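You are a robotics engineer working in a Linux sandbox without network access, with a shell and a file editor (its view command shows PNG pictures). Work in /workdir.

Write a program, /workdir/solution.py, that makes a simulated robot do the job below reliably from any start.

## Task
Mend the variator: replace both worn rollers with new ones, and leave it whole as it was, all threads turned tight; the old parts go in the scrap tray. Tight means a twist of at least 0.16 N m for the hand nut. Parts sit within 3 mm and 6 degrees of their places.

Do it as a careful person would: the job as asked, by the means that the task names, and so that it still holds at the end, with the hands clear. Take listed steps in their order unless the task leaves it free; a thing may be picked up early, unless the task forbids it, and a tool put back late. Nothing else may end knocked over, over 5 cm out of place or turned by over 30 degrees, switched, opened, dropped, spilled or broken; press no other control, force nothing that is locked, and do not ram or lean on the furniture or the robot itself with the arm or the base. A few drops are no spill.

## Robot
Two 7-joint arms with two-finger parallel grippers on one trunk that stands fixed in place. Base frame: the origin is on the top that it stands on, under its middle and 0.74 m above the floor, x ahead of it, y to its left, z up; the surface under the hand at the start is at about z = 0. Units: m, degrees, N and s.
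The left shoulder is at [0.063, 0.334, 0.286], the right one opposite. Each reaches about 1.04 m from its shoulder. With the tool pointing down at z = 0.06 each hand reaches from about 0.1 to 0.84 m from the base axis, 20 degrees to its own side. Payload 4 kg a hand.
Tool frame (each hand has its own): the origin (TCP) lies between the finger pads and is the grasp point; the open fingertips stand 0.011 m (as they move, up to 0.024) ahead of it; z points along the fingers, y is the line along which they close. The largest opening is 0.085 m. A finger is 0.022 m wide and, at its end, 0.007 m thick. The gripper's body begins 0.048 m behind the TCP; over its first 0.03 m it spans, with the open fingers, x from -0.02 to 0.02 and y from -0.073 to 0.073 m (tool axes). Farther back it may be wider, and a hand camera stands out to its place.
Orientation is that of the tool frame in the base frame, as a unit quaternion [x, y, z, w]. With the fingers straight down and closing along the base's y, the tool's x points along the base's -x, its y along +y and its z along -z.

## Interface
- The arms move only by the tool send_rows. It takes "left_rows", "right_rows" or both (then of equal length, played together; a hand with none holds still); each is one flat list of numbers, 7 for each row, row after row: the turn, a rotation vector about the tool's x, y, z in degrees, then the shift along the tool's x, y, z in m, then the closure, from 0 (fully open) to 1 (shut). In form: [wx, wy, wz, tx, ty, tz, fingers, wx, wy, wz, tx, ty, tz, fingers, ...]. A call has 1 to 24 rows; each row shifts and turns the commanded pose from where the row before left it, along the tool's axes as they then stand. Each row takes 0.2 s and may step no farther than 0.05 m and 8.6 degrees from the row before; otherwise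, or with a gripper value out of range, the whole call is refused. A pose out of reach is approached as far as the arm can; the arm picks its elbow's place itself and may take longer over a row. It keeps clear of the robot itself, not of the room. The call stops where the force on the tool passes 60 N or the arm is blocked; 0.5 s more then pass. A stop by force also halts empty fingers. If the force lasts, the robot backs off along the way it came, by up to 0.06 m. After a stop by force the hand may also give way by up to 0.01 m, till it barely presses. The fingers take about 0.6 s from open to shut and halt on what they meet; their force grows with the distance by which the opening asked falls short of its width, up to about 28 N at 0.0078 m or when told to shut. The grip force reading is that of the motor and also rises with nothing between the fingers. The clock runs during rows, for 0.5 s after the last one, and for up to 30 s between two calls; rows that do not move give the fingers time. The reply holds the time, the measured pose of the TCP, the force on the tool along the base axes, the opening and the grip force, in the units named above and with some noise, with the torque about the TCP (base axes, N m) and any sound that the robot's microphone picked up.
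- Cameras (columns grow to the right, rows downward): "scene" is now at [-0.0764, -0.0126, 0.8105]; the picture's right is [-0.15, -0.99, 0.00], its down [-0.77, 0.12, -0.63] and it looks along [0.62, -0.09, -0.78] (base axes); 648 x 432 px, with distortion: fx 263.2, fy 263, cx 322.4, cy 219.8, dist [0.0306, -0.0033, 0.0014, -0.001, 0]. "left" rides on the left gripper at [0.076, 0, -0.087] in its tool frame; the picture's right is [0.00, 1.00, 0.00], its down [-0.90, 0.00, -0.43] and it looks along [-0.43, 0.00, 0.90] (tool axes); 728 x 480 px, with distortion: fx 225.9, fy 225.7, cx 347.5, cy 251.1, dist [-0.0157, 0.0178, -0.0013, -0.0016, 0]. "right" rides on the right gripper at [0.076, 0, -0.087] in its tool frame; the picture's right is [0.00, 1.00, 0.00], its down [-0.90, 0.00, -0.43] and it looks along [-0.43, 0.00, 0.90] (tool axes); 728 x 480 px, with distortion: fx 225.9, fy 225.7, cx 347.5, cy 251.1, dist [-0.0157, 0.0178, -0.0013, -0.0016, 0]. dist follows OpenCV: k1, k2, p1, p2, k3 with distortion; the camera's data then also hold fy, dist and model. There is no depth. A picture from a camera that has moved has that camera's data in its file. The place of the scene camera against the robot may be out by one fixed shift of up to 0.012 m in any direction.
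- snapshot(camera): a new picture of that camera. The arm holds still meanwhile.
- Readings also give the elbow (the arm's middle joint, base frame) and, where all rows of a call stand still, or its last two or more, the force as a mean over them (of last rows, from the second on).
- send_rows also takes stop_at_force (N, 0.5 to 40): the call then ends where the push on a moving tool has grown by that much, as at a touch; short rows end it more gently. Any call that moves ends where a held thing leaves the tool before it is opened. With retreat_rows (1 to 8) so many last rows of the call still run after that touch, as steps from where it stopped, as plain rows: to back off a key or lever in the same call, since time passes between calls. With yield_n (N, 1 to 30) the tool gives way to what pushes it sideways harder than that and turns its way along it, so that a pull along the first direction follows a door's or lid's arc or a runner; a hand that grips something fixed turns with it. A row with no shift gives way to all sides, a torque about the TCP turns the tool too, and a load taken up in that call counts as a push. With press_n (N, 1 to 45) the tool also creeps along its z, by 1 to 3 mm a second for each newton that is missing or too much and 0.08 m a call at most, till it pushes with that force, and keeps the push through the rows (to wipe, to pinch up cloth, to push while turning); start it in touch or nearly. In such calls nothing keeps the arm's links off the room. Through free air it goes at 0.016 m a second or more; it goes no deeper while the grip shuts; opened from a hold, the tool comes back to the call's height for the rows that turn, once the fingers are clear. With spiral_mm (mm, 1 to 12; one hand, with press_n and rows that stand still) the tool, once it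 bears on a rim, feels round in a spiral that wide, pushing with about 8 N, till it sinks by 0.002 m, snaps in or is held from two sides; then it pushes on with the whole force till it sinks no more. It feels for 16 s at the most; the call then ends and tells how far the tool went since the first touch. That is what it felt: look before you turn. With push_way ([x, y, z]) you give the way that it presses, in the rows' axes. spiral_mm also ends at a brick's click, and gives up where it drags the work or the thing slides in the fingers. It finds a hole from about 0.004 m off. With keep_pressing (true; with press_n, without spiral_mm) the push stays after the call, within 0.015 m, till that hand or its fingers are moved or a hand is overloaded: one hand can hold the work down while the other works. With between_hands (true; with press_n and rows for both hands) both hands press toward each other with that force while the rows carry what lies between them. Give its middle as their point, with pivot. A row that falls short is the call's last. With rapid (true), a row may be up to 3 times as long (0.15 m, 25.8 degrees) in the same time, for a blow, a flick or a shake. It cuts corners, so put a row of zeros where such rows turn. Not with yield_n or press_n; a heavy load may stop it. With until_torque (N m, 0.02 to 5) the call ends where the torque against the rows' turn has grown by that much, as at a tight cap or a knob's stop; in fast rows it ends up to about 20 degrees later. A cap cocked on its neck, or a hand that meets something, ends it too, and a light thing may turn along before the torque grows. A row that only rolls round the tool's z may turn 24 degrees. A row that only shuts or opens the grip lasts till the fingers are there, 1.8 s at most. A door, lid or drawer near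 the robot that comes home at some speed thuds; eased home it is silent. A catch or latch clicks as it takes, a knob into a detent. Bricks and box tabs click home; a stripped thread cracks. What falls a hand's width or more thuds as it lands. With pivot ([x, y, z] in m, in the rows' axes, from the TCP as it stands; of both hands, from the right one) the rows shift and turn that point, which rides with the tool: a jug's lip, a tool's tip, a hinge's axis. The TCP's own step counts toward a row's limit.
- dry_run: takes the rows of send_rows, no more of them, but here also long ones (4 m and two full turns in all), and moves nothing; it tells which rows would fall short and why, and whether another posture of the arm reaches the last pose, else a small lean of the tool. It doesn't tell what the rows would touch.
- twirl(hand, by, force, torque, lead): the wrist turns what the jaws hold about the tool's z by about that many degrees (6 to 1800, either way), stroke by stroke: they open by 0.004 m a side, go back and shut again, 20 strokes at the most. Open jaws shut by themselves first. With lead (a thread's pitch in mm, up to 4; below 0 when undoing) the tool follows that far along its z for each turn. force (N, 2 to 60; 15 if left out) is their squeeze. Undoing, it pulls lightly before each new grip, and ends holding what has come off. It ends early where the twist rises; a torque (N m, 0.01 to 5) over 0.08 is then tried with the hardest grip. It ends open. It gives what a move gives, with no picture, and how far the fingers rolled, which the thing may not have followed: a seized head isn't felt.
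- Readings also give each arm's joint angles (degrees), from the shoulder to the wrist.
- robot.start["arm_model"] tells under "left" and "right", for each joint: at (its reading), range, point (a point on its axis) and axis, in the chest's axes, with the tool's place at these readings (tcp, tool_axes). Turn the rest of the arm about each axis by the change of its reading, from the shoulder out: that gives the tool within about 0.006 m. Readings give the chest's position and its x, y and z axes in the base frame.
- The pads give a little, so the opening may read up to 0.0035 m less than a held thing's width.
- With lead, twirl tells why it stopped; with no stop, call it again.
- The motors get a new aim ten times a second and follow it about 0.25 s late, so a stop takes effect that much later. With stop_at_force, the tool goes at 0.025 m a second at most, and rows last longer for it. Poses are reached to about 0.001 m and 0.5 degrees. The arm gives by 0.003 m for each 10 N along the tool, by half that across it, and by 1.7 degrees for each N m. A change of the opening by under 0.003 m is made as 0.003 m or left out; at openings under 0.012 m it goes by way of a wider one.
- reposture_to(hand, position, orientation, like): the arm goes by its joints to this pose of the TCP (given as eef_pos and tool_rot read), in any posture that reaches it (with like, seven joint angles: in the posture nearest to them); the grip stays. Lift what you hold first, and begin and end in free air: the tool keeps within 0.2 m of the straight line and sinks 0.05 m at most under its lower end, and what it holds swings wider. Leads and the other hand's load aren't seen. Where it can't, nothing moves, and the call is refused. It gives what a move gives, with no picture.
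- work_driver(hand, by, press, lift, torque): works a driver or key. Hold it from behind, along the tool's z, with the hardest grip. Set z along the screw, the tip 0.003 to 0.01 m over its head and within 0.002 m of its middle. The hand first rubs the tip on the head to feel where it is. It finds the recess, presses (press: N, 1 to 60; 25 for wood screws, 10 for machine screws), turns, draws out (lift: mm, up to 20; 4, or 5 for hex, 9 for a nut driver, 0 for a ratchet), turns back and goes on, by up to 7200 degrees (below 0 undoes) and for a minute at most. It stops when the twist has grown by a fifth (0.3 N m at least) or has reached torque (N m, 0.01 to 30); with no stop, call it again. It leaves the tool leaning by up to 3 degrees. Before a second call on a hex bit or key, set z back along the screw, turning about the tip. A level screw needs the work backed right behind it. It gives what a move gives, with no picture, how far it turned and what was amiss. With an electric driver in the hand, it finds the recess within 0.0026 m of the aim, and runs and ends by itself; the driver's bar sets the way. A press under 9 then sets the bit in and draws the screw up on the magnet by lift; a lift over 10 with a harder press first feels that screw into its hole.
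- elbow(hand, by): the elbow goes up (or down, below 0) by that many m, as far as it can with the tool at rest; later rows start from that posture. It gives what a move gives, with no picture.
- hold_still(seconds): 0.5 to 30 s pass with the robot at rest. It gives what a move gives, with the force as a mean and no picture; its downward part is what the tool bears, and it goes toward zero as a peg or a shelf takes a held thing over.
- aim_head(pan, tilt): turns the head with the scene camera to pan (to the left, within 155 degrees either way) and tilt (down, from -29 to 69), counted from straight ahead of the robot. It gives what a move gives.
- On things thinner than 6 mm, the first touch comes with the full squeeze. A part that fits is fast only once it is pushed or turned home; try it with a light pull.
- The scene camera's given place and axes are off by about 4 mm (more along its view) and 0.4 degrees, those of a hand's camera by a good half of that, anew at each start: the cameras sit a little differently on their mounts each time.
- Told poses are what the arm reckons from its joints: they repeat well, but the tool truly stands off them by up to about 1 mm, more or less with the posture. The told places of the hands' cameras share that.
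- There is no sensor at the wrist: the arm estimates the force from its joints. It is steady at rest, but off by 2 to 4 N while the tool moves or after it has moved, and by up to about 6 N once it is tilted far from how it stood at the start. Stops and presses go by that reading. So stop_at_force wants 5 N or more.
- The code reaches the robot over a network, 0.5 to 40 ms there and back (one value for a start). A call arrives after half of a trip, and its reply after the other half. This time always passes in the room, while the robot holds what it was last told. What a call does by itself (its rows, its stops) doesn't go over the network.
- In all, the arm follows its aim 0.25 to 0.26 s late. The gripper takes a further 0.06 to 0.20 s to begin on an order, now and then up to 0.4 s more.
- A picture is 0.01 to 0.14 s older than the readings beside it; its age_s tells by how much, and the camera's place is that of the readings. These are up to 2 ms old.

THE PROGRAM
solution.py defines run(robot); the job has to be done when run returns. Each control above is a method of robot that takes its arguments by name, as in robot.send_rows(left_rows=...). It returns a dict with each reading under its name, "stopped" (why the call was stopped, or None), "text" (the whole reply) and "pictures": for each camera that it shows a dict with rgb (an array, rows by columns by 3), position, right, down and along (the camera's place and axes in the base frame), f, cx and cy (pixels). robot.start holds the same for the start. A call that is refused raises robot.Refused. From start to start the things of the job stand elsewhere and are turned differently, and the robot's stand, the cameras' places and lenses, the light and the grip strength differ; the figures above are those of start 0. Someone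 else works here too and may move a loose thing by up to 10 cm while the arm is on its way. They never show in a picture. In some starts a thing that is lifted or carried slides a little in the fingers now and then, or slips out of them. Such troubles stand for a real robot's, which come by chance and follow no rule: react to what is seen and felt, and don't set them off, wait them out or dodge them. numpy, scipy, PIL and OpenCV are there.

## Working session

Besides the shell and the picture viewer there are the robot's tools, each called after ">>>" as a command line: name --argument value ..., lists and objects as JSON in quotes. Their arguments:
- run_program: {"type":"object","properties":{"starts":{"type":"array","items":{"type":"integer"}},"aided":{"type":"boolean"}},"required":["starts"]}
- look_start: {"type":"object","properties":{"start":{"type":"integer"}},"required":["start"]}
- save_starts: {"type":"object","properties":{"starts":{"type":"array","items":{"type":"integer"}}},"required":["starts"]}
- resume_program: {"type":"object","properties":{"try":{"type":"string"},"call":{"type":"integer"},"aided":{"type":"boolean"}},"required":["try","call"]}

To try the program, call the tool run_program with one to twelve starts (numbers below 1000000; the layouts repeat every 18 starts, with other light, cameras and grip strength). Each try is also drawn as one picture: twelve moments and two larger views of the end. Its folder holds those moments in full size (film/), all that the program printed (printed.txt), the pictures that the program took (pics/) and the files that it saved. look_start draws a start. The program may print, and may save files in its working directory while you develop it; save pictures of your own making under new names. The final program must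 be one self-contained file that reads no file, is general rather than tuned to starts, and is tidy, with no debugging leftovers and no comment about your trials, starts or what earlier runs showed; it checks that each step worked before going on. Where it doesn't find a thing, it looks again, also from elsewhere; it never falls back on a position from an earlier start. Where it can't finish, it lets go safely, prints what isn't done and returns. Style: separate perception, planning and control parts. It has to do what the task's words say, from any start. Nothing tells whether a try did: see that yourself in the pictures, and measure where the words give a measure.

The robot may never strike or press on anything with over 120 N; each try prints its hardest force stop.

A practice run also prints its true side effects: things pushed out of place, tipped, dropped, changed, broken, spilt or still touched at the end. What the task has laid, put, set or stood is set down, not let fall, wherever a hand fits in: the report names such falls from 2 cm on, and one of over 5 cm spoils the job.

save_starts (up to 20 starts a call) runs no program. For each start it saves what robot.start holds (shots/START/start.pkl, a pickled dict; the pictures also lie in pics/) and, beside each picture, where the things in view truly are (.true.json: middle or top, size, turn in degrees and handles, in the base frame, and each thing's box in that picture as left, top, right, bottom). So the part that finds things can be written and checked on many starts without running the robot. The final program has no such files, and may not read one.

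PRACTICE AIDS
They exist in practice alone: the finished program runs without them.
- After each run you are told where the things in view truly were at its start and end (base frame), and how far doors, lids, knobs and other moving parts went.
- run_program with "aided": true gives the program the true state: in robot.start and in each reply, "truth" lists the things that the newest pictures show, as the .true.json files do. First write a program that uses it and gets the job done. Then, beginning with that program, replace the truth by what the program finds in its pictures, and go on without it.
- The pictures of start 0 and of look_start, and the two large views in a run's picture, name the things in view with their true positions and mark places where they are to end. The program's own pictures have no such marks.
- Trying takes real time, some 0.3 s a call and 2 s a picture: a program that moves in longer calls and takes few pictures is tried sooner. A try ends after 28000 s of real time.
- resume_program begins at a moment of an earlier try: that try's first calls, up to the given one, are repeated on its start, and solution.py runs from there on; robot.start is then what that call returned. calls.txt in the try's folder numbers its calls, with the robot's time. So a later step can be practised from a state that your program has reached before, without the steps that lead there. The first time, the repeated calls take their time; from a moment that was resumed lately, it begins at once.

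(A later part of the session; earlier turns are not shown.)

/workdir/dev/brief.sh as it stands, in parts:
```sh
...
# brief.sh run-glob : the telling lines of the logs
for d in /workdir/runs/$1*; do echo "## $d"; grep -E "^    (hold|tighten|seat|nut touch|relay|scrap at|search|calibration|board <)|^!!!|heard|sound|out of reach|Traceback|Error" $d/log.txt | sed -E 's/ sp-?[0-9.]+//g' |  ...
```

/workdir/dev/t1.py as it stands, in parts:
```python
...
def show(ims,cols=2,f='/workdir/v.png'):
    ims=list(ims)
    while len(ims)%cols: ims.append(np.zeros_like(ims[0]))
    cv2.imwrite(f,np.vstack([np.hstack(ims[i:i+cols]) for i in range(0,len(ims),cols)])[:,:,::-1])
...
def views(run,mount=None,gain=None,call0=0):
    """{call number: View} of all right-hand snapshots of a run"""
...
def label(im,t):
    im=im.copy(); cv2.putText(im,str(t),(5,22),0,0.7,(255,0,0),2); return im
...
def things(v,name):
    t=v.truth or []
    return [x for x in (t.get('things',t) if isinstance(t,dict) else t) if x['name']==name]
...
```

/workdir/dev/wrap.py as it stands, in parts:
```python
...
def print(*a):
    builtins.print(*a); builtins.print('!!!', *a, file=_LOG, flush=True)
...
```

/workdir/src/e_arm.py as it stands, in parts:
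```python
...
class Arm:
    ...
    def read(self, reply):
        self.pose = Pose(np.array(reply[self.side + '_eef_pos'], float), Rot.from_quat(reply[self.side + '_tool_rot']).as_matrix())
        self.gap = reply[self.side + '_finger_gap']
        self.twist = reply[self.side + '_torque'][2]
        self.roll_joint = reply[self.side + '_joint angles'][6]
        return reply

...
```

```bash
cd /workdir; cat runs/018_start23/log.txt | cut -c1-230 | tail -150
```

```text
      T worn roller [716, -80, 99] yaw 0.0 tilt 6
    hold worn roller <[0.3, 0.0, 26.2] ax[0.0, -57.3] sp-0.0> -> <[0.7, -0.6, 25.4] ax[-0.0, -57.3] sp-3.5>
    tray score 0.9295 0.7929
    tray <[738.4, -79.2, 8.6] ax[0.0, 0.0] sp0.3> []
    lay worn roller T<[713.7, -80.0, 48.9] y-179.7 l0.0>
79 170.1 send 3  [713.4, -80.4, 68.3] y-179.5 g17.9 F[-0.9, -0.3, 0.6] Tz-0.07 j-7,-23  
80 171.6 send 5 stop_=6.0 [714.2, -79.6, 50.0] y-179.5 g17.9 F[-2.0, -0.7, 4.8] Tz0.03 j-6,-23  
81 173.0 send 1  [714.0, -79.8, 49.7] y-179.5 g26.9 F[-1.2, -0.5, 0.5] Tz0.02 j-6,-23  
82 173.9 send 2  [713.3, -79.6, 76.9] y-179.5 g26.9 F[-0.5, 0.6, 0.7] Tz-0.12 j-6,-23  
83 177.7 send 14  [394.9, -229.4, 203.7] y-180.1 g26.9 F[0.6, -0.4, 0.6] Tz-0.17 j-9,-19  
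84 snap 
    variator <[471.0, -228.5, 65.8] ax[0.0, -0.0] sp0.0> [471.2, -228.9]
    blobs new roller []
    blobs worn roller [[<[409.8, -186.0, 113.5] ax[-21.1, -53.3] sp-114.6> 0.175]]
    channels [471.0, -228.5] 0 30 [n None n n w n] []
85 180.2 send 9  [451.9, -261.5, 153.7] y-119.8 g31.9 F[-1.1, -0.8, 0.0] Tz-0.05 j-19,40  
86 180.9 send 1  [451.9, -261.6, 131.7] y-120.0 g31.9 F[-0.2, -0.8, 0.3] Tz-0.02 j-18,39  
87 182.0 send 3 stop_=6.0 [452.0, -261.5, 119.6] y-120.0 g31.9 F[-0.3, 0.4, -0.1] Tz-0.01 j-18,38  
88 183.1 send 1  [452.1, -261.5, 119.7] y-120.0 g17.9 F[-0.2, 0.4, 0.2] Tz-0.01 j-18,38  
89 184.1 send 2  [452.3, -261.5, 149.9] y-120.0 g17.9 F[-0.5, 1.2, 0.3] Tz-0.13 j-19,40  
90 188.2 send 17  [744.1, -79.7, 125.0] y-179.9 g17.9 F[-0.8, 0.5, 0.3] Tz-0.13 j-1,-25  
91 snap 
      T worn roller [748, -80, 99] yaw -180.0 tilt 19
    hold worn roller <[-0.4, -0.0, 26.7] ax[-0.0, 57.3] sp0.0> -> <[0.0, -0.0, 24.1] ax[-0.0, 57.3] sp12.4>
    tray score 0.936 0.9554
    tray <[740.9, -79.3, 8.9] ax[0.0, 0.0] sp0.2> []
    lay worn roller T<[716.9, -79.3, 48.0] y-179.8 l0.0>
92 189.6 send 4  [719.1, -79.4, 72.9] y-179.8 g17.9 F[0.2, -1.0, 5.3] Tz-0.07 j-4,-22  
93 190.8 send 5 stop_=6.0 [719.1, -79.6, 73.0] y-179.9 g17.9 F[0.2, 0.4, 1.2] Tz-0.04 j-4,-22  stopped in row 3 (right hand): the force on the tool changed by as muc
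94 191.9 send 6 stop_=6.0 [718.3, -79.3, 73.0] y-179.9 g17.9 F[0.2, -0.2, 1.4] Tz-0.06 j-4,-22  stopped in row 3 (right hand): the force on the tool changed by as muc
95 193.0 send 1  [717.6, -79.2, 72.8] y-179.9 g26.9 F[-0.1, -0.2, 0.2] Tz-0.1 j-4,-22  
96 193.9 send 2  [717.3, -79.1, 102.5] y-179.9 g26.9 F[-0.4, 0.1, -0.1] Tz-0.12 j-4,-22  
97 198.0 send 14  [395.7, -229.5, 204.2] y-179.9 g26.9 F[-0.4, 0.1, 0.6] Tz-0.1 j-2,-17  
98 snap 
      T scrap [741, -80, 13] yaw 0.0 tilt None
    variator <[471.2, -228.8, 65.6] ax[0.0, -0.0] sp0.0> [471.3, -229.2]
    blobs new roller []
    blobs worn roller [[<[413.3, -186.7, 123.8] ax[37.7, -43.1] sp132.3> 0.1591]]
    channels [471.2, -228.8] 0 30 [n None n n None n] []
99 200.5 send 9  [665.4, -78.2, 212.3] y-179.9 g26.9 F[-0.6, -1.2, -0.7] Tz-0.05 j-1,-22  
100 snap 
      T worn roller [716, -80, 25] yaw 0.0 tilt 18
      T worn roller [778, -79, 25] yaw -178.0 tilt 35
      T scrap tray [741, -80, 24] yaw 0.0 tilt 0
    tray score 0.886 0.9563
    scrap area 394.7
    scrap area 349.3
    tray <[741.5, -78.8, 8.6] ax[0.0, -0.0] sp-0.2> [<[779.3, -78.6, 23.6] ax[57.3, -0.2] sp-0.2> <[715.6, -79.4, 23.6] ax[57.3, -0.2] sp-0.2>]
=== step 6 fit the new rollers (after call 100)
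101 203.0 send 9  [395.2, -230.1, 203.2] y-179.9 g26.9 F[-0.3, -1.0, 1.2] Tz-0.17 j-2,-17  
102 snap 
    variator <[471.3, -228.8, 65.7] ax[0.0, -0.0] sp0.0> [471.4, -229.1]
    blobs new roller []
    blobs worn roller [[<[413.7, -180.7, 113.9] ax[49.4, -29.1] sp144.8> 0.2143]]
    channels [471.3, -228.8] 0 30 [n None n n None n] []
103 206.5 send 14  [584.2, -151.7, 86.8] y-246.3 g31.9 F[0.9, 1.0, 1.8] Tz-0.11 j17,-92  
104 snap 
      T variator roller [581, -166, 21] yaw -44.0 tilt 54
    blobs new roller [[<[584.9, -160.5, 20.4] ax[49.8, 28.2] sp-120.3> 0.907]]
    pick new roller <[586.4, -156.8, 20.4] ax[-52.5, -23.0] sp24.8> -> <[584.9, -160.5, 20.4] ax[49.8, 28.2] sp-120.3> G(T<[584.3, -152.0, 41.4] y-246.4 l14.0> cost=17)
105 207.9 send 4  [578.6, -149.6, 89.1] y-240.5 g31.9 F[2.5, 2.1, 1.8] Tz-0.31 j24,-99  
106 snap 
      T variator roller [552, -212, 21] yaw 178.0 tilt 141
    blobs new roller [[<[551.7, -212.6, 20.4] ax[-11.2, 56.2] sp-110.5> 0.5238]]
    pick new roller <[584.9, -160.5, 20.4] ax[49.8, 28.2] sp-120.3> -> <[551.7, -212.6, 20.4] ax[-11.2, 56.2] sp-110.5> G(T<[578.9, -149.9, 44.2] y-240.5 l27.0> cost=67)
107 212.7 send 21  [563.6, -209.8, 89.6] y-168.9 g26.0 F[-0.1, 0.8, 1.4] Tz-0.04 j-9,-6  
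108 snap 
    blobs new roller [[<[666.0, -303.9, 20.2] ax[-41.8, 39.2] sp150.2> 0.6044] [<[552.4, -211.4, 20.3] ax[0.0, 57.3] sp-95.6> 0.7826]]
    pick new roller <[551.7, -212.6, 20.4] ax[-11.2, 56.2] sp-110.5> -> <[552.4, -211.4, 20.3] ax[0.0, 57.3] sp-95.6> G(T<[563.6, -210.2, 44.2] y-168.7 l-27.0> cost=71)
109 216.0 send 13  [666.2, -303.4, 87.3] y-132.9 g31.9 F[-0.7, 0.8, 0.8] Tz-0.1 j-18,35  
110 snap 
    blobs new roller [[<[666.3, -303.7, 20.4] ax[40.4, -40.6] sp-43.9> 0.8837] [<[551.8, -211.1, 20.3] ax[2.0, 57.3] sp-111.2> 0.74]]
    pick new roller <[666.0, -303.9, 20.2] ax[-41.8, 39.2] sp150.2> -> <[666.3, -303.7, 20.4] ax[40.4, -40.6] sp-43.9> G(T<[666.0, -303.9, 41.9] y-133.2 l0.0> cost=2)
111 216.8 send 1  [666.1, -303.3, 64.9] y-135.0 g31.9 F[-0.3, 0.4, 0.9] Tz-0.11 j-17,33  
112 218.3 send 5 stop_=6.0 [666.1, -302.9, 41.4] y-135.0 g31.9 F[-1.2, -0.2, 1.4] Tz-0.01 j-16,32  
113 219.4 send 1  [666.1, -302.9, 41.4] y-135.0 g17.9 F[-1.2, -0.2, 1.3] Tz-0.01 j-16,32  
114 222.8 send 14  [418.0, -281.4, 202.9] y-135.0 g17.9 F[0.0, -0.3, -0.1] Tz-0.06 j-24,29  
115 snap 
      T variator roller [416, -283, 182] yaw 45.0 tilt 13
    hold new roller <[-0.4, 0.0, 21.0] ax[-0.0, 57.3] sp180.0> -> <[-3.1, -0.0, 23.7] ax[0.0, 57.3] sp-179.3>
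    variator <[471.1, -228.6, 65.7] ax[0.0, 0.0] sp-0.0> [471.4, -228.7]
    blobs new roller []
    blobs worn roller [[<[412.1, -190.0, 123.4] ax[-31.5, -47.9] sp-127.3> 0.22]]
    channels [471.1, -228.6] 0 30 [n None n n None n] []
116 224.6 send 6  [492.4, -190.4, 153.1] y-120.0 g17.9 F[0.0, 1.0, -0.1] Tz0.05 j-25,28  
117 225.3 send 1  [492.3, -191.3, 134.7] y-120.0 g17.9 F[-0.1, -0.1, 0.1] Tz-0.06 j-24,27  
118 226.7 send 4 stop_=6.0 [492.3, -191.4, 119.4] y-120.0 g17.9 F[0.2, 0.1, 0.5] Tz0.02 j-24,26  
119 227.8 send 1  [493.0, -191.4, 119.8] y-120.0 g31.6 F[-0.1, 0.3, 0.3] Tz0.0 j-24,26  
120 228.9 send 3  [492.6, -191.3, 149.6] y-120.0 g31.9 F[-1.0, 0.2, 0.6] Tz-0.13 j-26,27  
121 230.4 send 5  [432.8, -294.5, 203.2] y-120.0 g31.9 F[-0.3, 0.3, 0.4] Tz-0.03 j-29,44  
122 snap 
      T fan pulley [470, -230, 53] yaw -1.0 tilt 0
      T pulley boss [470, -230, 88] yaw -1.0 tilt 0
      T sliding pulley [471, -230, 89] yaw -4.0 tilt 0
      T variator roller [510, -232, 93] yaw -4.0 tilt 7
      T variator roller [453, -195, 93] yaw 116.0 tilt 6
      T variator roller [433, -227, 93] yaw 176.0 tilt 5
      T variator roller [492, -198, 93] yaw 57.0 tilt 11
      T variator roller [488, -265, 93] yaw -64.0 tilt 7
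    variator <[471.6, -228.7, 65.5] ax[0.0, 0.0] sp-0.0> [471.2, -228.9]
    blobs new roller []
    blobs worn roller [[<[413.8, -188.3, 123.3] ax[-31.7, -47.7] sp-122.4> 0.1607]]
    channels [471.6, -228.7] -3.75 26.25 [n n n n None n] []
123 231.9 send 4  [513.6, -276.8, 138.6] y-120.0 g31.9 F[-0.4, -0.1, 0.3] Tz-0.12 j-25,38  
124 snap 
    blobs new roller [[<[552.9, -210.8, 20.4] ax[2.0, 57.3] sp-108.7> 0.7619]]
    pick new roller <[551.8, -211.1, 20.3] ax[2.0, 57.3] sp-111.2> -> <[552.9, -210.8, 20.4] ax[2.0, 57.3] sp-108.7> None
125 234.7 send 11  [601.6, -269.1, 113.6] y-50.2 g31.9 F[0.9, -0.9, 0.4] Tz-0.17 j-39,100  
126 snap 
    blobs new roller [[<[551.4, -210.7, 20.4] ax[2.7, 57.2] sp92.7> 0.7292]]
    pick new roller <[552.9, -210.8, 20.4] ax[2.0, 57.3] sp-108.7> -> <[551.4, -210.7, 20.4] ax[2.7, 57.2] sp92.7> None
127 240.2 send 24  [561.7, -162.2, 130.7] y-226.0 g31.9 F[-1.8, -1.7, 0.4] Tz0.04 j5,-61  
128 242.1 send 7  [551.6, -135.1, 134.6] y89.8 g31.9 F[-0.7, -0.2, 1.1] Tz-0.09 j17,-101  
129 snap 
    blobs new roller [[<[552.9, -211.1, 20.4] ax[2.0, 57.3] sp68.6> 0.6744]]
    pick new roller <[551.4, -210.7, 20.4] ax[2.7, 57.2] sp92.7> -> <[552.9, -211.1, 20.4] ax[2.0, 57.3] sp68.6> None
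130 247.5 send 24  [584.7, -252.7, 151.1] y-96.5 g31.9 F[-0.9, 0.8, -1.1] Tz-0.14 j-28,59  
131 249.2 send 6  [591.3, -277.6, 154.9] y-60.2 g31.9 F[-0.6, 1.2, 0.7] Tz-0.1 j-37,94  
132 snap 
    blobs new roller [[<[552.5, -210.7, 20.4] ax[3.1, 57.2] sp88.8> 0.6667]]
    pick new roller <[552.9, -211.1, 20.4] ax[2.0, 57.3] sp68.6> -> <[552.5, -210.7, 20.4] ax[3.1, 57.2] sp88.8> None
133 252.4 send 13  [494.3, -258.8, 173.8] y-140.2 g31.9 F[-0.4, -0.4, -0.6] Tz-0.06 j-19,21  
134 snap 
    blobs new roller [[<[552.7, -210.7, 20.4] ax[2.0, 57.3] sp-97.0> 0.6944]]
    pick new roller <[552.5, -210.7, 20.4] ax[3.1, 57.2] sp88.8> -> <[552.7, -210.7, 20.4] ax[2.0, 57.3] sp-97.0> None
135 253.9 send 4  [486.6, -248.7, 193.9] y-149.7 g31.9 F[0.2, 0.4, 1.4] Tz-0.04 j-17,12  
136 snap 
    blobs new roller [[<[552.5, -210.7, 20.4] ax[2.7, 57.2] sp-91.3> 0.697]]
    pick new roller <[552.7, -210.7, 20.4] ax[2.0, 57.3] sp-97.0> -> <[552.5, -210.7, 20.4] ax[2.7, 57.2] sp-91.3> None
137 256.5 send 10  [552.6, -286.6, 213.5] y-90.2 g31.9 F[-2.0, -0.5, 0.0] Tz-0.15 j-32,70  
138 snap 
    blobs new roller [[<[552.7, -211.1, 20.4] ax[-0.4, 57.3] sp-97.6> 0.7333]]
    pick new roller <[552.5, -210.7, 20.4] ax[2.7, 57.2] sp-91.3> -> <[552.7, -211.1, 20.4] ax[-0.4, 57.3] sp-97.6> None
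139 261.9 send 24  [585.1, -165.1, 230.0] y-270.0 g31.9 F[-1.1, -0.7, -0.4] Tz-0.11 j11,-102  
140 263.4 send 5  [590.3, -145.3, 233.1] y60.1 g31.9 F[-1.2, -0.3, 0.9] Tz-0.06 j18,-131  
141 snap 
    blobs new roller [[<[552.2, -211.1, 20.4] ax[-6.4, -56.9] sp83.4> 0.8214]]
    pick new roller <[552.7, -211.1, 20.4] ax[-0.4, 57.3] sp-97.6> -> <[552.2, -211.1, 20.4] ax[-6.4, -56.9] sp83.4> None
142 268.9 send 24  [544.9, -269.9, 251.4] y-121.9 g31.9 F[-1.2, -0.3, 0.7] Tz-0.1 j-22,42  
143 270.2 send 4  [538.7, -285.9, 253.3] y-99.8 g31.6 F[-0.9, 0.1, 1.2] Tz-0.02 j-29,63  
144 snap 
    blobs new roller [[<[551.7, -210.8, 20.4] ax[-1.2, 57.3] sp-98.5> 0.8846]]
    pick new roller <[552.2, -211.1, 20.4] ax[-6.4, -56.9] sp83.4> -> <[551.7, -210.8, 20.4] ax[-1.2, 57.3] sp-98.5> None
145 273.4 send 13  [476.5, -197.3, 273.9] y-189.9 g31.9 F[-0.7, -0.4, -0.5] Tz-0.18 j-11,-31  
146 snap 
    blobs new roller [[<[552.6, -210.3, 20.4] ax[2.9, 57.2] sp-91.3> 0.84]]
    pick new roller <[551.7, -210.8, 20.4] ax[-1.2, 57.3] sp-98.5> -> <[552.6, -210.3, 20.4] ax[2.9, 57.2] sp-91.3> None
147 274.6 send 1  [476.6, -197.4, 273.8] y-189.9 g44.0 F[-0.7, -0.4, -0.5] Tz-0.17 j-11,-31  
148 275.3 send 1  [476.8, -197.4, 273.9] y-190.3 g43.7 F[0.0, -0.4, -0.5] Tz-0.15 j-11,-32  
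!!! Could not fit the new rollers: no way was found to pick the new roller up. Not done: fit the new rollers; put the ramp plate on; put the dust cover on; put the washer on; screw the hand nut tight; check the whole.
```

```bash
cd /workdir; grep -n -E "INJECTED|^!!!|=== step|    pick|    search|relay|    lay|channels" runs/018_start24/log.txt | sed -E 's/ sp-?[0-9.]+//g' | cut -c1-220 | sed -n 1,90p
```

```text
1:=== step 0 find the variator (after call 0)
18:=== step 1 undo the hand nut (after call 9)
55:    lay hand nut T<[641.9, -127.3, 33.5] y-90.0 l0.3>
60:=== step 2 take the washer off (after call 39)
72:    lay washer T<[629.9, -67.3, 32.6] y-90.0 l0.2>
74:!!! Trying again: the washer slipped out of the fingers.
90:    search washer [<[713.4, -96.1, 9.0] ax[0.0, 0.0]>]
94:    pick washer <[713.4, -96.1, 9.0] ax[0.0, 0.0]> -> <[713.0, -97.0, 9.0] ax[0.0, 0.0]> G(T<[713.4, -96.1, 32.6] y-180.0 l0.0> cost=4)
98:    lay washer T<[629.9, -67.0, 32.8] y-90.0 l-0.2>
99:60 150.8 send 10  [681.3, -85.9, 48.2] y-145.4 g0.0 F[0.2, -0.1, -0.9] Tz0.05 j-8,9  INJECTED drop of washer at row 5
100:!!! Trying again: the washer slipped out of the fingers.
114:    search washer [<[683.3, -85.3, 9.0] ax[-0.0, 0.0]>]
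117:    pick washer <[683.3, -85.3, 9.0] ax[-0.0, 0.0]> -> <[683.1, -85.4, 9.0] ax[-0.0, 0.0]> G(T<[683.3, -85.3, 32.6] y-90.0 l0.0> cost=0)
121:    lay washer T<[629.9, -67.9, 32.9] y-90.0 l-0.1>
126:=== step 3 take the dust cover off (after call 77)
137:    lay dust cover T<[371.9, -120.9, 63.0] y-90.0 l0.0>
142:=== step 4 take the ramp plate off (after call 87)
153:    lay ramp plate T<[509.9, -79.4, 46.3] y-90.0 l0.0>
158:=== step 5 put the worn rollers in the scrap tray (after call 97)
172:    channels [519.5, -227.9] 0.25 30.25 [n w n n w n] []
184:    lay worn roller T<[797.5, -78.9, 48.7] y-179.5 l15.0>
196:    channels [520.0, -228.1] 0.5 30.5 [n None n n w n] []
202:118 233.2 send 6  [501.5, -261.4, 205.4] y-119.3 g0.0 F[-1.6, -1.3, 0.4] Tz0.03 j-16,45  INJECTED drop of worn roller at row 1
203:!!! Trying again: the worn roller slipped out of the fingers.
215:    channels [519.5, -227.8] 0.5 30.5 [n None n n None n] []
225:    search worn roller []
229:    search worn roller [<[579.6, -344.0, 10.9] ax[-22.7, 52.6]>]
233:    pick worn roller <[579.6, -344.0, 10.9] ax[-22.7, 52.6]> -> None G(T<[579.6, -344.0, 29.4] y-246.6 l0.0> cost=108)
237:    search worn roller [<[518.6, -270.8, 104.3] ax[4.0, -8.4]>]
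241:    pick worn roller <[518.6, -270.8, 104.3] ax[4.0, -8.4]> -> None G(T<[523.8, -282.7, 129.6] y-246.6 l-27.0> cost=140)
245:    search worn roller [<[519.2, -271.5, 92.7] ax[2.0, -12.3]>]
249:    pick worn roller <[519.2, -271.5, 92.7] ax[2.0, -12.3]> -> <[519.1, -272.9, 90.8] ax[-0.3, -0.3]> None
253:    pick worn roller <[519.1, -272.9, 90.8] ax[-0.3, -0.3]> -> None None
257:    search worn roller [<[518.5, -270.6, 104.7] ax[4.4, -9.9]>]
261:    pick worn roller <[518.5, -270.6, 104.7] ax[4.4, -9.9]> -> <[526.6, -293.6, 118.5] ax[2.5, 0.8]> G(T<[521.5, -283.1, 130.1] y-256.6 l-27.0> cost=140)
265:    pick worn roller <[526.6, -293.6, 118.5] ax[2.5, 0.8]> -> <[526.5, -290.6, 117.1] ax[1.9, 6.9]> G(T<[528.7, -302.6, 136.8] y-256.6 l-27.0> cost=100)
269:!!! Trying again: the fingers missed the worn roller.
285:    channels [520.4, -228.7] 1.75 31.75 [n None n n None n] []
294:    search worn roller [<[519.9, -270.4, 104.3] ax[2.3, -9.6]>]
298:    pick worn roller <[519.9, -270.4, 104.3] ax[2.3, -9.6]> -> None G(T<[522.9, -283.0, 129.7] y-256.6 l-27.0> cost=142)
302:    search worn roller [<[520.3, -271.0, 104.3] ax[-0.9, -8.8]>]
306:    pick worn roller <[520.3, -271.0, 104.3] ax[-0.9, -8.8]> -> <[528.3, -294.0, 118.6] ax[2.3, 0.3]> G(T<[523.3, -283.6, 129.7] y-256.6 l-27.0> cost=140)
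310:    pick worn roller <[528.3, -294.0, 118.6] ax[2.3, 0.3]> -> <[528.0, -291.7, 116.9] ax[2.3, 5.1]> G(T<[530.5, -303.0, 136.8] y-256.6 l-27.0> cost=100)
314:!!! Trying again: the fingers missed the worn roller.
326:    channels [520.1, -228.9] 0.75 30.75 [n None n n None n] []
335:    search worn roller [<[519.3, -270.7, 104.8] ax[1.7, -11.1]>]
339:    pick worn roller <[519.3, -270.7, 104.8] ax[1.7, -11.1]> -> None G(T<[526.4, -281.5, 130.2] y-236.6 l-27.0> cost=141)
343:    search worn roller []
347:    search worn roller [<[575.8, -344.4, 10.9] ax[36.4, 44.3]>]
351:    pick worn roller <[575.8, -344.4, 10.9] ax[36.4, 44.3]> -> None G(T<[575.8, -344.4, 32.6] y-219.4 l0.0> cost=6)
355:    search worn roller [<[520.9, -274.3, 90.8] ax[3.1, 6.1]>]
359:    pick worn roller <[520.9, -274.3, 90.8] ax[3.1, 6.1]> -> <[518.8, -270.1, 105.5] ax[-55.6, -13.3]> None
363:    pick worn roller <[518.8, -270.1, 105.5] ax[-55.6, -13.3]> -> None G(T<[518.8, -270.1, 132.2] y-76.5 l0.0> cost=40)
367:    search worn roller [<[518.3, -270.4, 104.4] ax[1.4, -10.1]>]
372:    pick worn roller <[518.3, -270.4, 104.4] ax[1.4, -10.1]> -> None G(T<[521.3, -283.0, 129.8] y-256.5 l-27.0> cost=149)
376:    search worn roller [<[519.0, -271.0, 104.7] ax[3.8, -9.9]>]
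380:    pick worn roller <[519.0, -271.0, 104.7] ax[3.8, -9.9]> -> None G(T<[522.0, -283.6, 130.1] y-256.5 l-27.0> cost=140)
384:    search worn roller [<[519.0, -271.1, 104.3] ax[3.7, -8.5]>]
388:    pick worn roller <[519.0, -271.1, 104.3] ax[3.7, -8.5]> -> <[518.5, -272.5, 102.8] ax[-55.6, -12.4]> G(T<[522.1, -283.7, 129.7] y-256.5 l-27.0> cost=140)
393:!!! Trying again: the fingers missed the worn roller.
405:    channels [520.1, -229.0] 0 30 [n None n n None n] [<[519.4, -273.6, 92.8] ax[9.6, -8.5]>]
414:    pick worn roller <[519.4, -273.6, 92.8] ax[9.6, -8.5]> -> None None
418:    search worn roller [<[519.9, -269.9, 106.6] ax[-22.3, 51.1]>]
422:    pick worn roller <[519.9, -269.9, 106.6] ax[-22.3, 51.1]> -> <[519.2, -269.9, 106.2] ax[-55.8, -12.3]> None
426:    pick worn roller <[519.2, -269.9, 106.2] ax[-55.8, -12.3]> -> None G(T<[519.2, -269.9, 127.8] y-77.6 l0.0> cost=3)
430:    search worn roller [<[517.9, -270.6, 104.5] ax[3.4, -10.5]>]
434:    pick worn roller <[517.9, -270.6, 104.5] ax[3.4, -10.5]> -> <[522.8, -385.0, 9.1] ax[-0.0, 0.0]> G(T<[519.6, -257.7, 129.9] y-97.6 l-27.0> cost=141)
438:    pick worn roller <[522.8, -385.0, 9.1] ax[-0.0, 0.0]> -> None G(T<[531.4, -381.4, 27.4] y-157.6 l-27.0> cost=103)
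442:    search worn roller [<[518.7, -272.2, 103.0] ax[-0.1, 1.2]>]
446:    pick worn roller <[518.7, -272.2, 103.0] ax[-0.1, 1.2]> -> <[517.6, -273.1, 103.1] ax[-55.5, -14.3]> G(T<[521.5, -284.8, 128.4] y-257.6 l-27.0> cost=145)
451:!!! Trying again: the fingers missed the worn roller.
467:    channels [519.9, -229.0] -1 29 [n None n n None n] []
476:    search worn roller [<[517.5, -270.9, 104.4] ax[1.2, -9.0]>]
480:    pick worn roller <[517.5, -270.9, 104.4] ax[1.2, -9.0]> -> None G(T<[520.7, -283.5, 129.8] y-255.5 l-27.0> cost=142)
484:    search worn roller [<[517.9, -270.7, 105.0] ax[1.6, -11.8]>]
488:    pick worn roller <[517.9, -270.7, 105.0] ax[1.6, -11.8]> -> None G(T<[521.2, -283.2, 130.4] y-255.5 l-27.0> cost=140)
492:    search worn roller [<[518.1, -270.9, 104.8] ax[3.8, -10.7]>]
496:    pick worn roller <[518.1, -270.9, 104.8] ax[3.8, -10.7]> -> <[519.8, -271.7, 102.6] ax[57.1, -0.1]> G(T<[521.3, -283.4, 130.2] y-255.5 l-27.0> cost=140)
500:    pick worn roller <[519.8, -271.7, 102.6] ax[57.1, -0.1]> -> <[516.5, -272.6, 105.0] ax[57.0, 5.8]> G(T<[519.8, -271.7, 129.3] y-270.1 l0.0> cost=41)
504:!!! Trying again: the fingers missed the worn roller.
517:    channels [519.9, -228.8] -0.5 29.5 [n None n n None n] [<[519.4, -273.3, 96.0] ax[-20.6, 51.1]>]
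526:    pick worn roller <[519.4, -273.3, 96.0] ax[-20.6, 51.1]> -> <[519.7, -271.7, 94.3] ax[-8.6, 54.6]> None
530:    pick worn roller <[519.7, -271.7, 94.3] ax[-8.6, 54.6]> -> <[520.1, -274.0, 92.6] ax[-24.6, 51.7]> None
534:    pick worn roller <[520.1, -274.0, 92.6] ax[-24.6, 51.7]> -> None None
538:    search worn roller [<[517.7, -271.6, 103.5] ax[1.0, -4.9]>]
543:    pick worn roller <[517.7, -271.6, 103.5] ax[1.0, -4.9]> -> None G(T<[521.3, -284.0, 128.8] y-254.2 l-27.0> cost=151)
547:    search worn roller [<[520.2, -272.3, 94.9] ax[-14.1, 53.8]>]
551:    pick worn roller <[520.2, -272.3, 94.9] ax[-14.1, 53.8]> -> <[520.0, -274.6, 92.7] ax[23.4, -52.2]> None
555:    pick worn roller <[520.0, -274.6, 92.7] ax[23.4, -52.2]> -> <[520.4, -274.9, 92.5] ax[17.9, -54.4]> None
559:    pick worn roller <[520.4, -274.9, 92.5] ax[17.9, -54.4]> -> <[520.5, -273.9, 92.7] ax[31.6, -47.7]> None
```

```bash
cd /workdir; grep -n -E "INJECTED|^!!!|=== step|    pick|    search|relay|    lay|loose " runs/018_start25/log.txt | sed -E 's/ sp-?[0-9.]+//g' | cut -c1-240 | sed -n 1,90p; cat build.py; cat dev/t1.py | head -80
```

```text
1:=== step 0 find the variator (after call 0)
18:=== step 1 undo the hand nut (after call 9)
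57:    lay hand nut T<[628.3, -95.0, 33.5] y-90.0 l-0.0>
62:=== step 2 take the washer off (after call 41)
76:    lay washer T<[670.3, -142.6, 32.6] y-90.0 l0.0>
77:48 125.3 send 6  [569.2, -201.8, 190.8] y-90.0 g0.0 F[0.3, -0.6, -0.5] Tz-0.04 j-24,64  INJECTED drop of washer at row 1
78:!!! Trying again: the washer slipped out of the fingers.
92:    loose washer [[<[553.8, -212.5, 123.4] ax[-1.8, -1.3]> 0.8082] [<[554.0, -212.4, 124.1] ax[-3.8, -1.9]> 0.7878]]
93:    search washer [<[553.8, -212.5, 123.4] ax[-1.8, -1.3]>]
96:    loose washer [[<[448.6, -312.7, 9.0] ax[0.0, 0.0]> 0.6739] [<[554.4, -211.8, 126.0] ax[0.3, 1.4]> 0.7295] [<[554.7, -211.3, 126.9] ax[0.4, 0.6]> 0.7182] [<[446.4, -315.3, 6.2] ax[3.1, 2.1]> 0.5304] [<[451.3, -308.9, 16.3] ax[3.2, 2.0
97:    pick washer <[553.8, -212.5, 123.4] ax[-1.8, -1.3]> -> <[554.4, -211.8, 126.0] ax[0.3, 1.4]> G(T<[553.8, -212.5, 146.9] y-120.0 l0.0> cost=2)
101:    lay washer T<[670.3, -143.6, 32.7] y-90.0 l1.3>
106:=== step 3 take the dust cover off (after call 65)
117:    lay dust cover T<[370.3, -125.1, 63.0] y-90.0 l0.1>
122:=== step 4 take the ramp plate off (after call 75)
133:    lay ramp plate T<[508.3, -83.1, 45.7] y-90.0 l-0.3>
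138:=== step 5 put the worn rollers in the scrap tray (after call 85)
165:    lay worn roller T<[794.9, -83.0, 46.7] y-180.4 l15.0>
195:    lay worn roller T<[768.6, -82.4, 47.4] y-180.4 l15.0>
209:=== step 6 fit the new rollers (after call 113)
219:    pick new roller <[709.5, -265.6, 20.3] ax[14.8, 55.4]> -> <[709.7, -264.0, 20.4] ax[12.3, 56.0]> G(T<[709.5, -265.6, 38.8] y-105.0 l0.0> cost=104)
223:    lay new roller T<[688.2, -77.2, 38.7] y-102.3 l-0.1>
224:121 227.5 send 10  [696.8, -157.3, 72.3] y-102.0 g0.0 F[0.9, 0.5, -0.1] Tz0.07 j-13,57  INJECTED drop of new roller at row 5
225:!!! Trying again: the new roller slipped out of the fingers.
239:    pick new roller <[729.4, -228.7, 20.4] ax[15.7, 55.1]> -> <[728.8, -229.4, 20.3] ax[-15.5, -55.2]> G(T<[729.4, -228.7, 42.1] y-195.9 l0.0> cost=5)
243:131 242.4 send 9  [728.5, -229.4, 173.5] y-195.6 g0.0 F[1.6, 0.6, -0.4] Tz0.12 j6,-22  INJECTED drop of new roller at row 4 heard: thud
244:!!! Trying again: the new roller slipped out of the fingers.
257:    search new roller [<[727.0, -230.8, 20.4] ax[-14.4, -55.5]> <[689.9, -164.4, 20.4] ax[-12.4, -55.9]>]
261:    pick new roller <[689.9, -164.4, 20.4] ax[-12.4, -55.9]> -> <[690.0, -164.3, 20.4] ax[-15.9, -55.0]> G(T<[689.9, -164.4, 42.1] y-192.5 l0.0> cost=0)
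265:143 257.2 send 10  [662.8, -169.4, 167.9] y-196.1 g0.0 F[1.3, 0.2, -0.5] Tz0.12 j6,-28  INJECTED drop of new roller at row 5 heard: thud
266:!!! Trying again: the new roller slipped out of the fingers.
280:    pick new roller <[727.7, -232.4, 20.4] ax[56.9, -6.4]> -> <[727.4, -231.3, 20.3] ax[-15.3, -55.2]> G(T<[727.7, -232.4, 42.1] y-276.4 l0.0> cost=4)
284:    pick new roller <[727.4, -231.3, 20.3] ax[-15.3, -55.2]> -> <[727.6, -230.8, 20.3] ax[17.7, 54.5]> G(T<[727.4, -231.3, 42.0] y-195.5 l0.0> cost=4)
311:    pick new roller <[766.3, -188.8, 20.4] ax[-15.1, -55.3]> -> <[766.0, -188.6, 20.3] ax[16.1, 55.0]> G(T<[761.3, -187.4, 41.4] y-195.3 l14.0> cost=18)
342:=== step 7 put the ramp plate on (after call 177)
345:    loose ramp plate [[<[508.1, -82.3, 9.1] ax[-0.0, 0.1]> 0.6715] [<[508.1, -82.3, 9.2] ax[0.1, 0.7]> 0.5788] [<[508.1, -82.3, 9.1] ax[-0.0, 0.8]> 0.5788] [<[508.1, -82.3, 9.3] ax[0.1, 0.6]> 0.5715] [<[508.1, -82.3, 9.5] ax[0.2, 0.4]> 
346:    pick ramp plate <[508.3, -82.1, 9.0] ax[0.0, -0.0]> -> <[508.1, -82.3, 9.1] ax[-0.0, 0.1]> G(T<[508.3, -82.1, 45.5] y-90.0 l0.0> cost=0)
350:183 313.5 send 11  [509.4, -107.6, 204.4] y-89.4 g0.0 F[2.2, 1.5, -0.3] Tz0.11 j-14,58  INJECTED drop of ramp plate at row 6
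351:!!! Trying again: the ramp plate slipped out of the fingers.
369:    loose ramp plate [[<[494.4, -319.1, 9.0] ax[0.0, 0.0]> 0] [<[517.1, -224.6, 110.7] ax[-1.2, 4.0]> 0.6232]]
370:    search ramp plate [<[517.1, -224.6, 110.7] ax[-1.2, 4.0]>]
373:    loose ramp plate [[<[519.3, -315.0, 9.0] ax[0.0, -0.0]> 0.2651] [<[518.5, -226.4, 115.5] ax[2.3, 0.6]> 0.6574]]
374:    pick ramp plate <[517.1, -224.6, 110.7] ax[-1.2, 4.0]> -> <[518.5, -226.4, 115.5] ax[2.3, 0.6]> G(T<[517.1, -224.6, 147.2] y-90.0 l0.0> cost=0)
378:!!! Trying again: the fingers missed the ramp plate.
383:    loose ramp plate [[<[518.5, -315.4, 9.0] ax[0.0, 0.0]> 0] [<[518.7, -226.7, 115.9] ax[2.6, 0.7]> 0.6246]]
384:    pick ramp plate <[518.5, -226.4, 115.5] ax[2.3, 0.6]> -> <[518.7, -226.7, 115.9] ax[2.6, 0.7]> G(T<[518.5, -226.4, 152.0] y-90.0 l0.0> cost=0)
388:!!! Trying again: the fingers missed the ramp plate.
394:    loose ramp plate [[<[519.2, -314.4, 9.0] ax[0.0, 0.0]> 0.3146] [<[518.7, -226.7, 115.8] ax[2.5, 1.0]> 0.6391]]
395:    pick ramp plate <[518.7, -226.7, 115.9] ax[2.6, 0.7]> -> <[518.7, -226.7, 115.8] ax[2.5, 1.0]> G(T<[518.7, -226.7, 152.4] y-90.0 l0.0> cost=0)
399:!!! Trying again: the fingers missed the ramp plate.
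404:    loose ramp plate [[<[518.7, -313.6, 9.0] ax[0.0, 0.0]> 0] [<[518.8, -226.9, 115.6] ax[2.6, 1.1]> 0.6174]]
405:    pick ramp plate <[518.7, -226.7, 115.8] ax[2.5, 1.0]> -> <[518.8, -226.9, 115.6] ax[2.6, 1.1]> G(T<[518.7, -226.7, 152.3] y-90.0 l0.0> cost=0)
409:!!! Trying again: the fingers missed the ramp plate.
414:    loose ramp plate [[<[518.8, -313.8, 9.0] ax[0.0, 0.0]> 0] [<[518.8, -322.1, 0.0] ax[0.0, 0.0]> 0] [<[518.7, -226.9, 115.8] ax[2.7, 1.3]> 0.6007]]
415:    pick ramp plate <[518.8, -226.9, 115.6] ax[2.6, 1.1]> -> <[518.7, -226.9, 115.8] ax[2.7, 1.3]> G(T<[518.8, -226.9, 152.1] y-90.0 l0.0> cost=0)
419:!!! Trying again: the fingers missed the ramp plate.
425:    loose ramp plate [[<[518.7, -313.8, 9.0] ax[0.0, 0.0]> 0] [<[518.6, -226.8, 115.9] ax[2.4, 0.3]> 0.5691]]
426:    pick ramp plate <[518.7, -226.9, 115.8] ax[2.7, 1.3]> -> <[518.6, -226.8, 115.9] ax[2.4, 0.3]> G(T<[518.7, -226.9, 152.3] y-90.0 l0.0> cost=0)
430:!!! Trying again: the fingers missed the ramp plate.
435:    loose ramp plate [[<[518.4, -314.5, 9.0] ax[-0.0, 0.0]> 0.314] [<[518.6, -322.0, 0.0] ax[0.0, 0.0]> 0] [<[518.5, -226.8, 115.7] ax[2.6, 0.9]> 0.6737]]
436:    pick ramp plate <[518.6, -226.8, 115.9] ax[2.4, 0.3]> -> <[518.5, -226.8, 115.7] ax[2.6, 0.9]> G(T<[518.6, -226.8, 152.4] y-90.0 l0.0> cost=0)
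440:!!! Trying again: the fingers missed the ramp plate.
445:    loose ramp plate [[<[520.6, -313.7, 9.0] ax[0.0, 0.0]> 0] [<[518.6, -227.0, 115.7] ax[2.7, 1.0]> 0.6445]]
446:    pick ramp plate <[518.5, -226.8, 115.7] ax[2.6, 0.9]> -> <[518.6, -227.0, 115.7] ax[2.7, 1.0]> G(T<[518.5, -226.8, 152.2] y-90.0 l0.0> cost=0)
450:!!! Trying again: the fingers missed the ramp plate.
455:    loose ramp plate [[<[518.6, -313.9, 9.0] ax[0.0, 0.0]> 0] [<[518.7, -226.9, 115.7] ax[2.8, 1.1]> 0.6574]]
456:    pick ramp plate <[518.6, -227.0, 115.7] ax[2.7, 1.0]> -> <[518.7, -226.9, 115.7] ax[2.8, 1.1]> G(T<[518.6, -227.0, 152.2] y-90.0 l0.0> cost=0)
460:!!! Trying again: the fingers missed the ramp plate.
465:!!! Could not put the ramp plate on: the fingers missed the ramp plate. Not done: put the ramp plate on; put the dust cover on; put the washer on; screw the hand nut tight; check the whole.
"""build.py final | dev [--until N] [--from RUN STEP]"""
import sys,glob,pickle,base64,zlib
src=''.join(open(f).read() for f in sorted(glob.glob('/workdir/src/[a-z]_*.py')))
a=sys.argv[1:]
if a[0]=='final':
    out=''.join(l for l in src.splitlines(True) if not l.rstrip().endswith('# DEV'))
else:
    s0,s1,state,call=0,99,'',0
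    if '--until' in a: s1=int(a[a.index('--until')+1])
    if '--from' in a:
        run,s0=a[a.index('--from')+1],int(a[a.index('--from')+2])
        d=sorted(glob.glob(f'/workdir/runs/{run}*'),key=len)[0]
        state=open(f'{d}/state{s0}.txt').read(); call=pickle.loads(zlib.decompress(base64.b64decode(state)))['call']
        print('resume',d.split('/')[-1],'call',call)
    chaos=eval(a[a.index('--chaos')+1]) if '--chaos' in a else None
    out=src+f'\nCHAOS={chaos}\nSTEP0,STEP1,CALL0,STATE={s0},{s1},{call},{state!r}\n'+open('/workdir/dev/wrap.py').read()
open('/workdir/solution.py','w').write(out); compile(out,'s','exec'); print(len(out.splitlines()),'lines')
import sys,glob,pickle
exec(''.join(open(f).read() for f in sorted(glob.glob('/workdir/src/[a-f]_*.py'))))
np.set_printoptions(suppress=True, linewidth=200, precision=2)
CAL=np.load('/workdir/dev/cal0.npy')
GAPS={'005f0':0.044,'005g':0.0355,'005g2':0.0355,'005h':0.05,'005h2':0.05,'006w0':0.034,'006w1':0.034,'006w2':0.05,'006c0':0.05,'006c1':0.05,'006c2':0.028,'006c3':0.028,'006c4':0.028,'006c5':0.028,'006r0':0.05,'006r1':0.05,'006r2':0.05,'006r3':0.05,'007p0':0.03,'007p1':0.03,'007p2':0.05}
def old(run,name,cal=CAL):
    d=pickle.load(open(glob.glob(f'/workdir/runs/{run}*/{name}.pkl')[0],'rb'))
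    v=View(d['pic'],d.get('gap',GAPS.get(run+name,0.085)),Pose(np.array(d['p']),Rot.from_quat(d['q']).as_matrix()),cal); v.truth=d.get('truth'); v.name=run+name
    return v
def shot(k,cam):
    s=pickle.load(open(f'/workdir/shots/{k}/start.pkl','rb'))
    if cam=='scene': return View(s['pictures'][cam])
    return View(s['pictures'][cam],s[cam+'_finger_gap'],Pose(np.array(s[cam+'_eef_pos']),Rot.from_quat(s[cam+'_tool_rot']).as_matrix()))
def show(ims,cols=2,f='/workdir/v.png'):
    ims=list(ims)
    while len(ims)%cols: ims.append(np.zeros_like(ims[0]))
    cv2.imwrite(f,np.vstack([np.hstack(ims[i:i+cols]) for i in range(0,len(ims),cols)])[:,:,::-1])
def log(*a): pass
def replies(run):
    f=open(rundir(run)+'/replies.pkl','rb'); out=[]
    while True:
        try: out.append(pickle.load(f))
        except Exception: break
    return out
def state(run,n):
    import base64,zlib
    W=open('/workdir/dev/wrap.py').read(); exec(W[W.index('def _load'):W.index('def skip')],globals())
    d=rundir(run)
    st=pickle.loads(zlib.decompress(base64.b64decode(open(f'{d}/state{n}.txt').read())))
    class S: pass
    s=S(); vars(s).update({k:_load(v,None) for k,v in st['vars'].items()}); s.call=st['call']; return s
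def views(run,mount=None,gain=None,call0=0):
    """{call number: View} of all right-hand snapshots of a run"""
    if mount is None:
        d=rundir(run)
        ns=[int(f.split('state')[-1][:-4]) for f in glob.glob(d+'/state*.txt')]
        s=state(run,max(ns)); mount,gain=s.mount,s.gain; call0=state(run,min(ns)).call
    out={}; last=None
    for n,(name,kw,rep) in enumerate(replies(run)):
        if 'right_eef_pos' in rep: last=rep
        if name=='snapshot' and kw['camera']=='right':
            pic=dict(rep['pictures']['right']); pic['rgb']=cv2.imdecode(pic['png'],1)
            v=View(pic,last['right_finger_gap'],Pose(np.array(last['right_eef_pos']),Rot.from_quat(last['right_tool_rot']).as_matrix()),mount,gain)
            v.truth=rep.get('truth'); out[n+call0]=v
    return out
def label(im,t):
    im=im.copy(); cv2.putText(im,str(t),(5,22),0,0.7,(255,0,0),2); return im
def P(p): return None if p is None else f'<{np.round(p.p*1000,1).tolist()} ax{np.round(np.degrees(p.axis[:2]),1).tolist()} sp{p.spin:.1f}>'
def things(v,name):
    t=v.truth or []
    return [x for x in (t.get('things',t) if isinstance(t,dict) else t) if x['name']==name]
def draw(v,items,s=4,at_=None,size=(320,260)):
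    im=cv2.resize(v.rgb,None,fx=s,fy=s,interpolation=cv2.INTER_CUBIC)
    for part,pose,col in items:
      if pose is None: continue
      for sh in part.shapes:
        pts,_=silhouette(v,pose,sh[0])
        for u in v.project(pose(pts)): cv2.circle(im,tuple(np.rint((u+0.5)*s-0.5).astype(int).tolist()),1,col,-1)
    if at_ is None: return im
    u=(v.project(np.array(at_))*s).astype(int); u=np.clip(u,size,(im.shape[1]-size[0],im.shape[0]-size[1]))
    return im[u[1]-size[1]:u[1]+size[1],u[0]-size[0]:u[0]+size[0]]
def calls(run,pat):
    """snapshot call numbers whose following log lines match"""
    import re
    out=[];last=None
    for l in open(rundir(run)+'/log.txt'):
        m=re.match(r'(\d+) snap',l)
        if m: last=int(m.group(1))
        elif re.search(pat,l) and last not in out: out.append(last)
    return out

def rundir(run): return sorted(glob.glob(f'/workdir/runs/{run}*'),key=len)[0]
```

```bash
cd /workdir; cat > /tmp/a.py <<'E'
exec(open('/workdir/dev/t1.py').read())
ims=[]
V=views('018_start25'); ks=[k for k in V if k>183][:4]; print(ks)
for k in ks[1:4]: ims.append(label(V[k].rgb,f'25:{k}')); print(things(V[k],'ramp plate'))
V=views('018_start24'); ks=[k for k in V if k>118][:8]; print(ks)
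for k in ks[:1]: ims.append(label(cv2.resize(V[k].rgb[40:280,180:544],None,fx=2,fy=2),f'24:{k}')); print(things(V[k],'worn roller'))
V=views('018_start23')
for k in (106,129): ims.append(label(V[k].rgb,f'23:{k}'))
show(ims,2)
E
python /tmp/a.py
```

```text
[187, 189, 191, 193]
[{'name': 'ramp plate', 'centre': [0.508, -0.114, 0.064], 'size': [0.124, 0.124, 0.024], 'yaw': 4.0, 'tilt': 49, 'foot_top_z': [0.006, 0.122]}]
[{'name': 'ramp plate', 'centre': [0.508, -0.114, 0.064], 'size': [0.124, 0.124, 0.024], 'yaw': 4.0, 'tilt': 49, 'foot_top_z': [0.006, 0.122]}]
[{'name': 'ramp plate', 'centre': [0.508, -0.114, 0.064], 'size': [0.124, 0.124, 0.024], 'yaw': 4.0, 'tilt': 49, 'foot_top_z': [0.006, 0.122]}]
[122, 124, 126, 128, 130, 132, 134, 136]
[{'name': 'worn roller', 'centre': [0.52, -0.272, 0.101], 'size': [0.023, 0.018, 0.023], 'yaw': -158.0, 'tilt': 145, 'foot_top_z': [0.084, 0.118]}]
```

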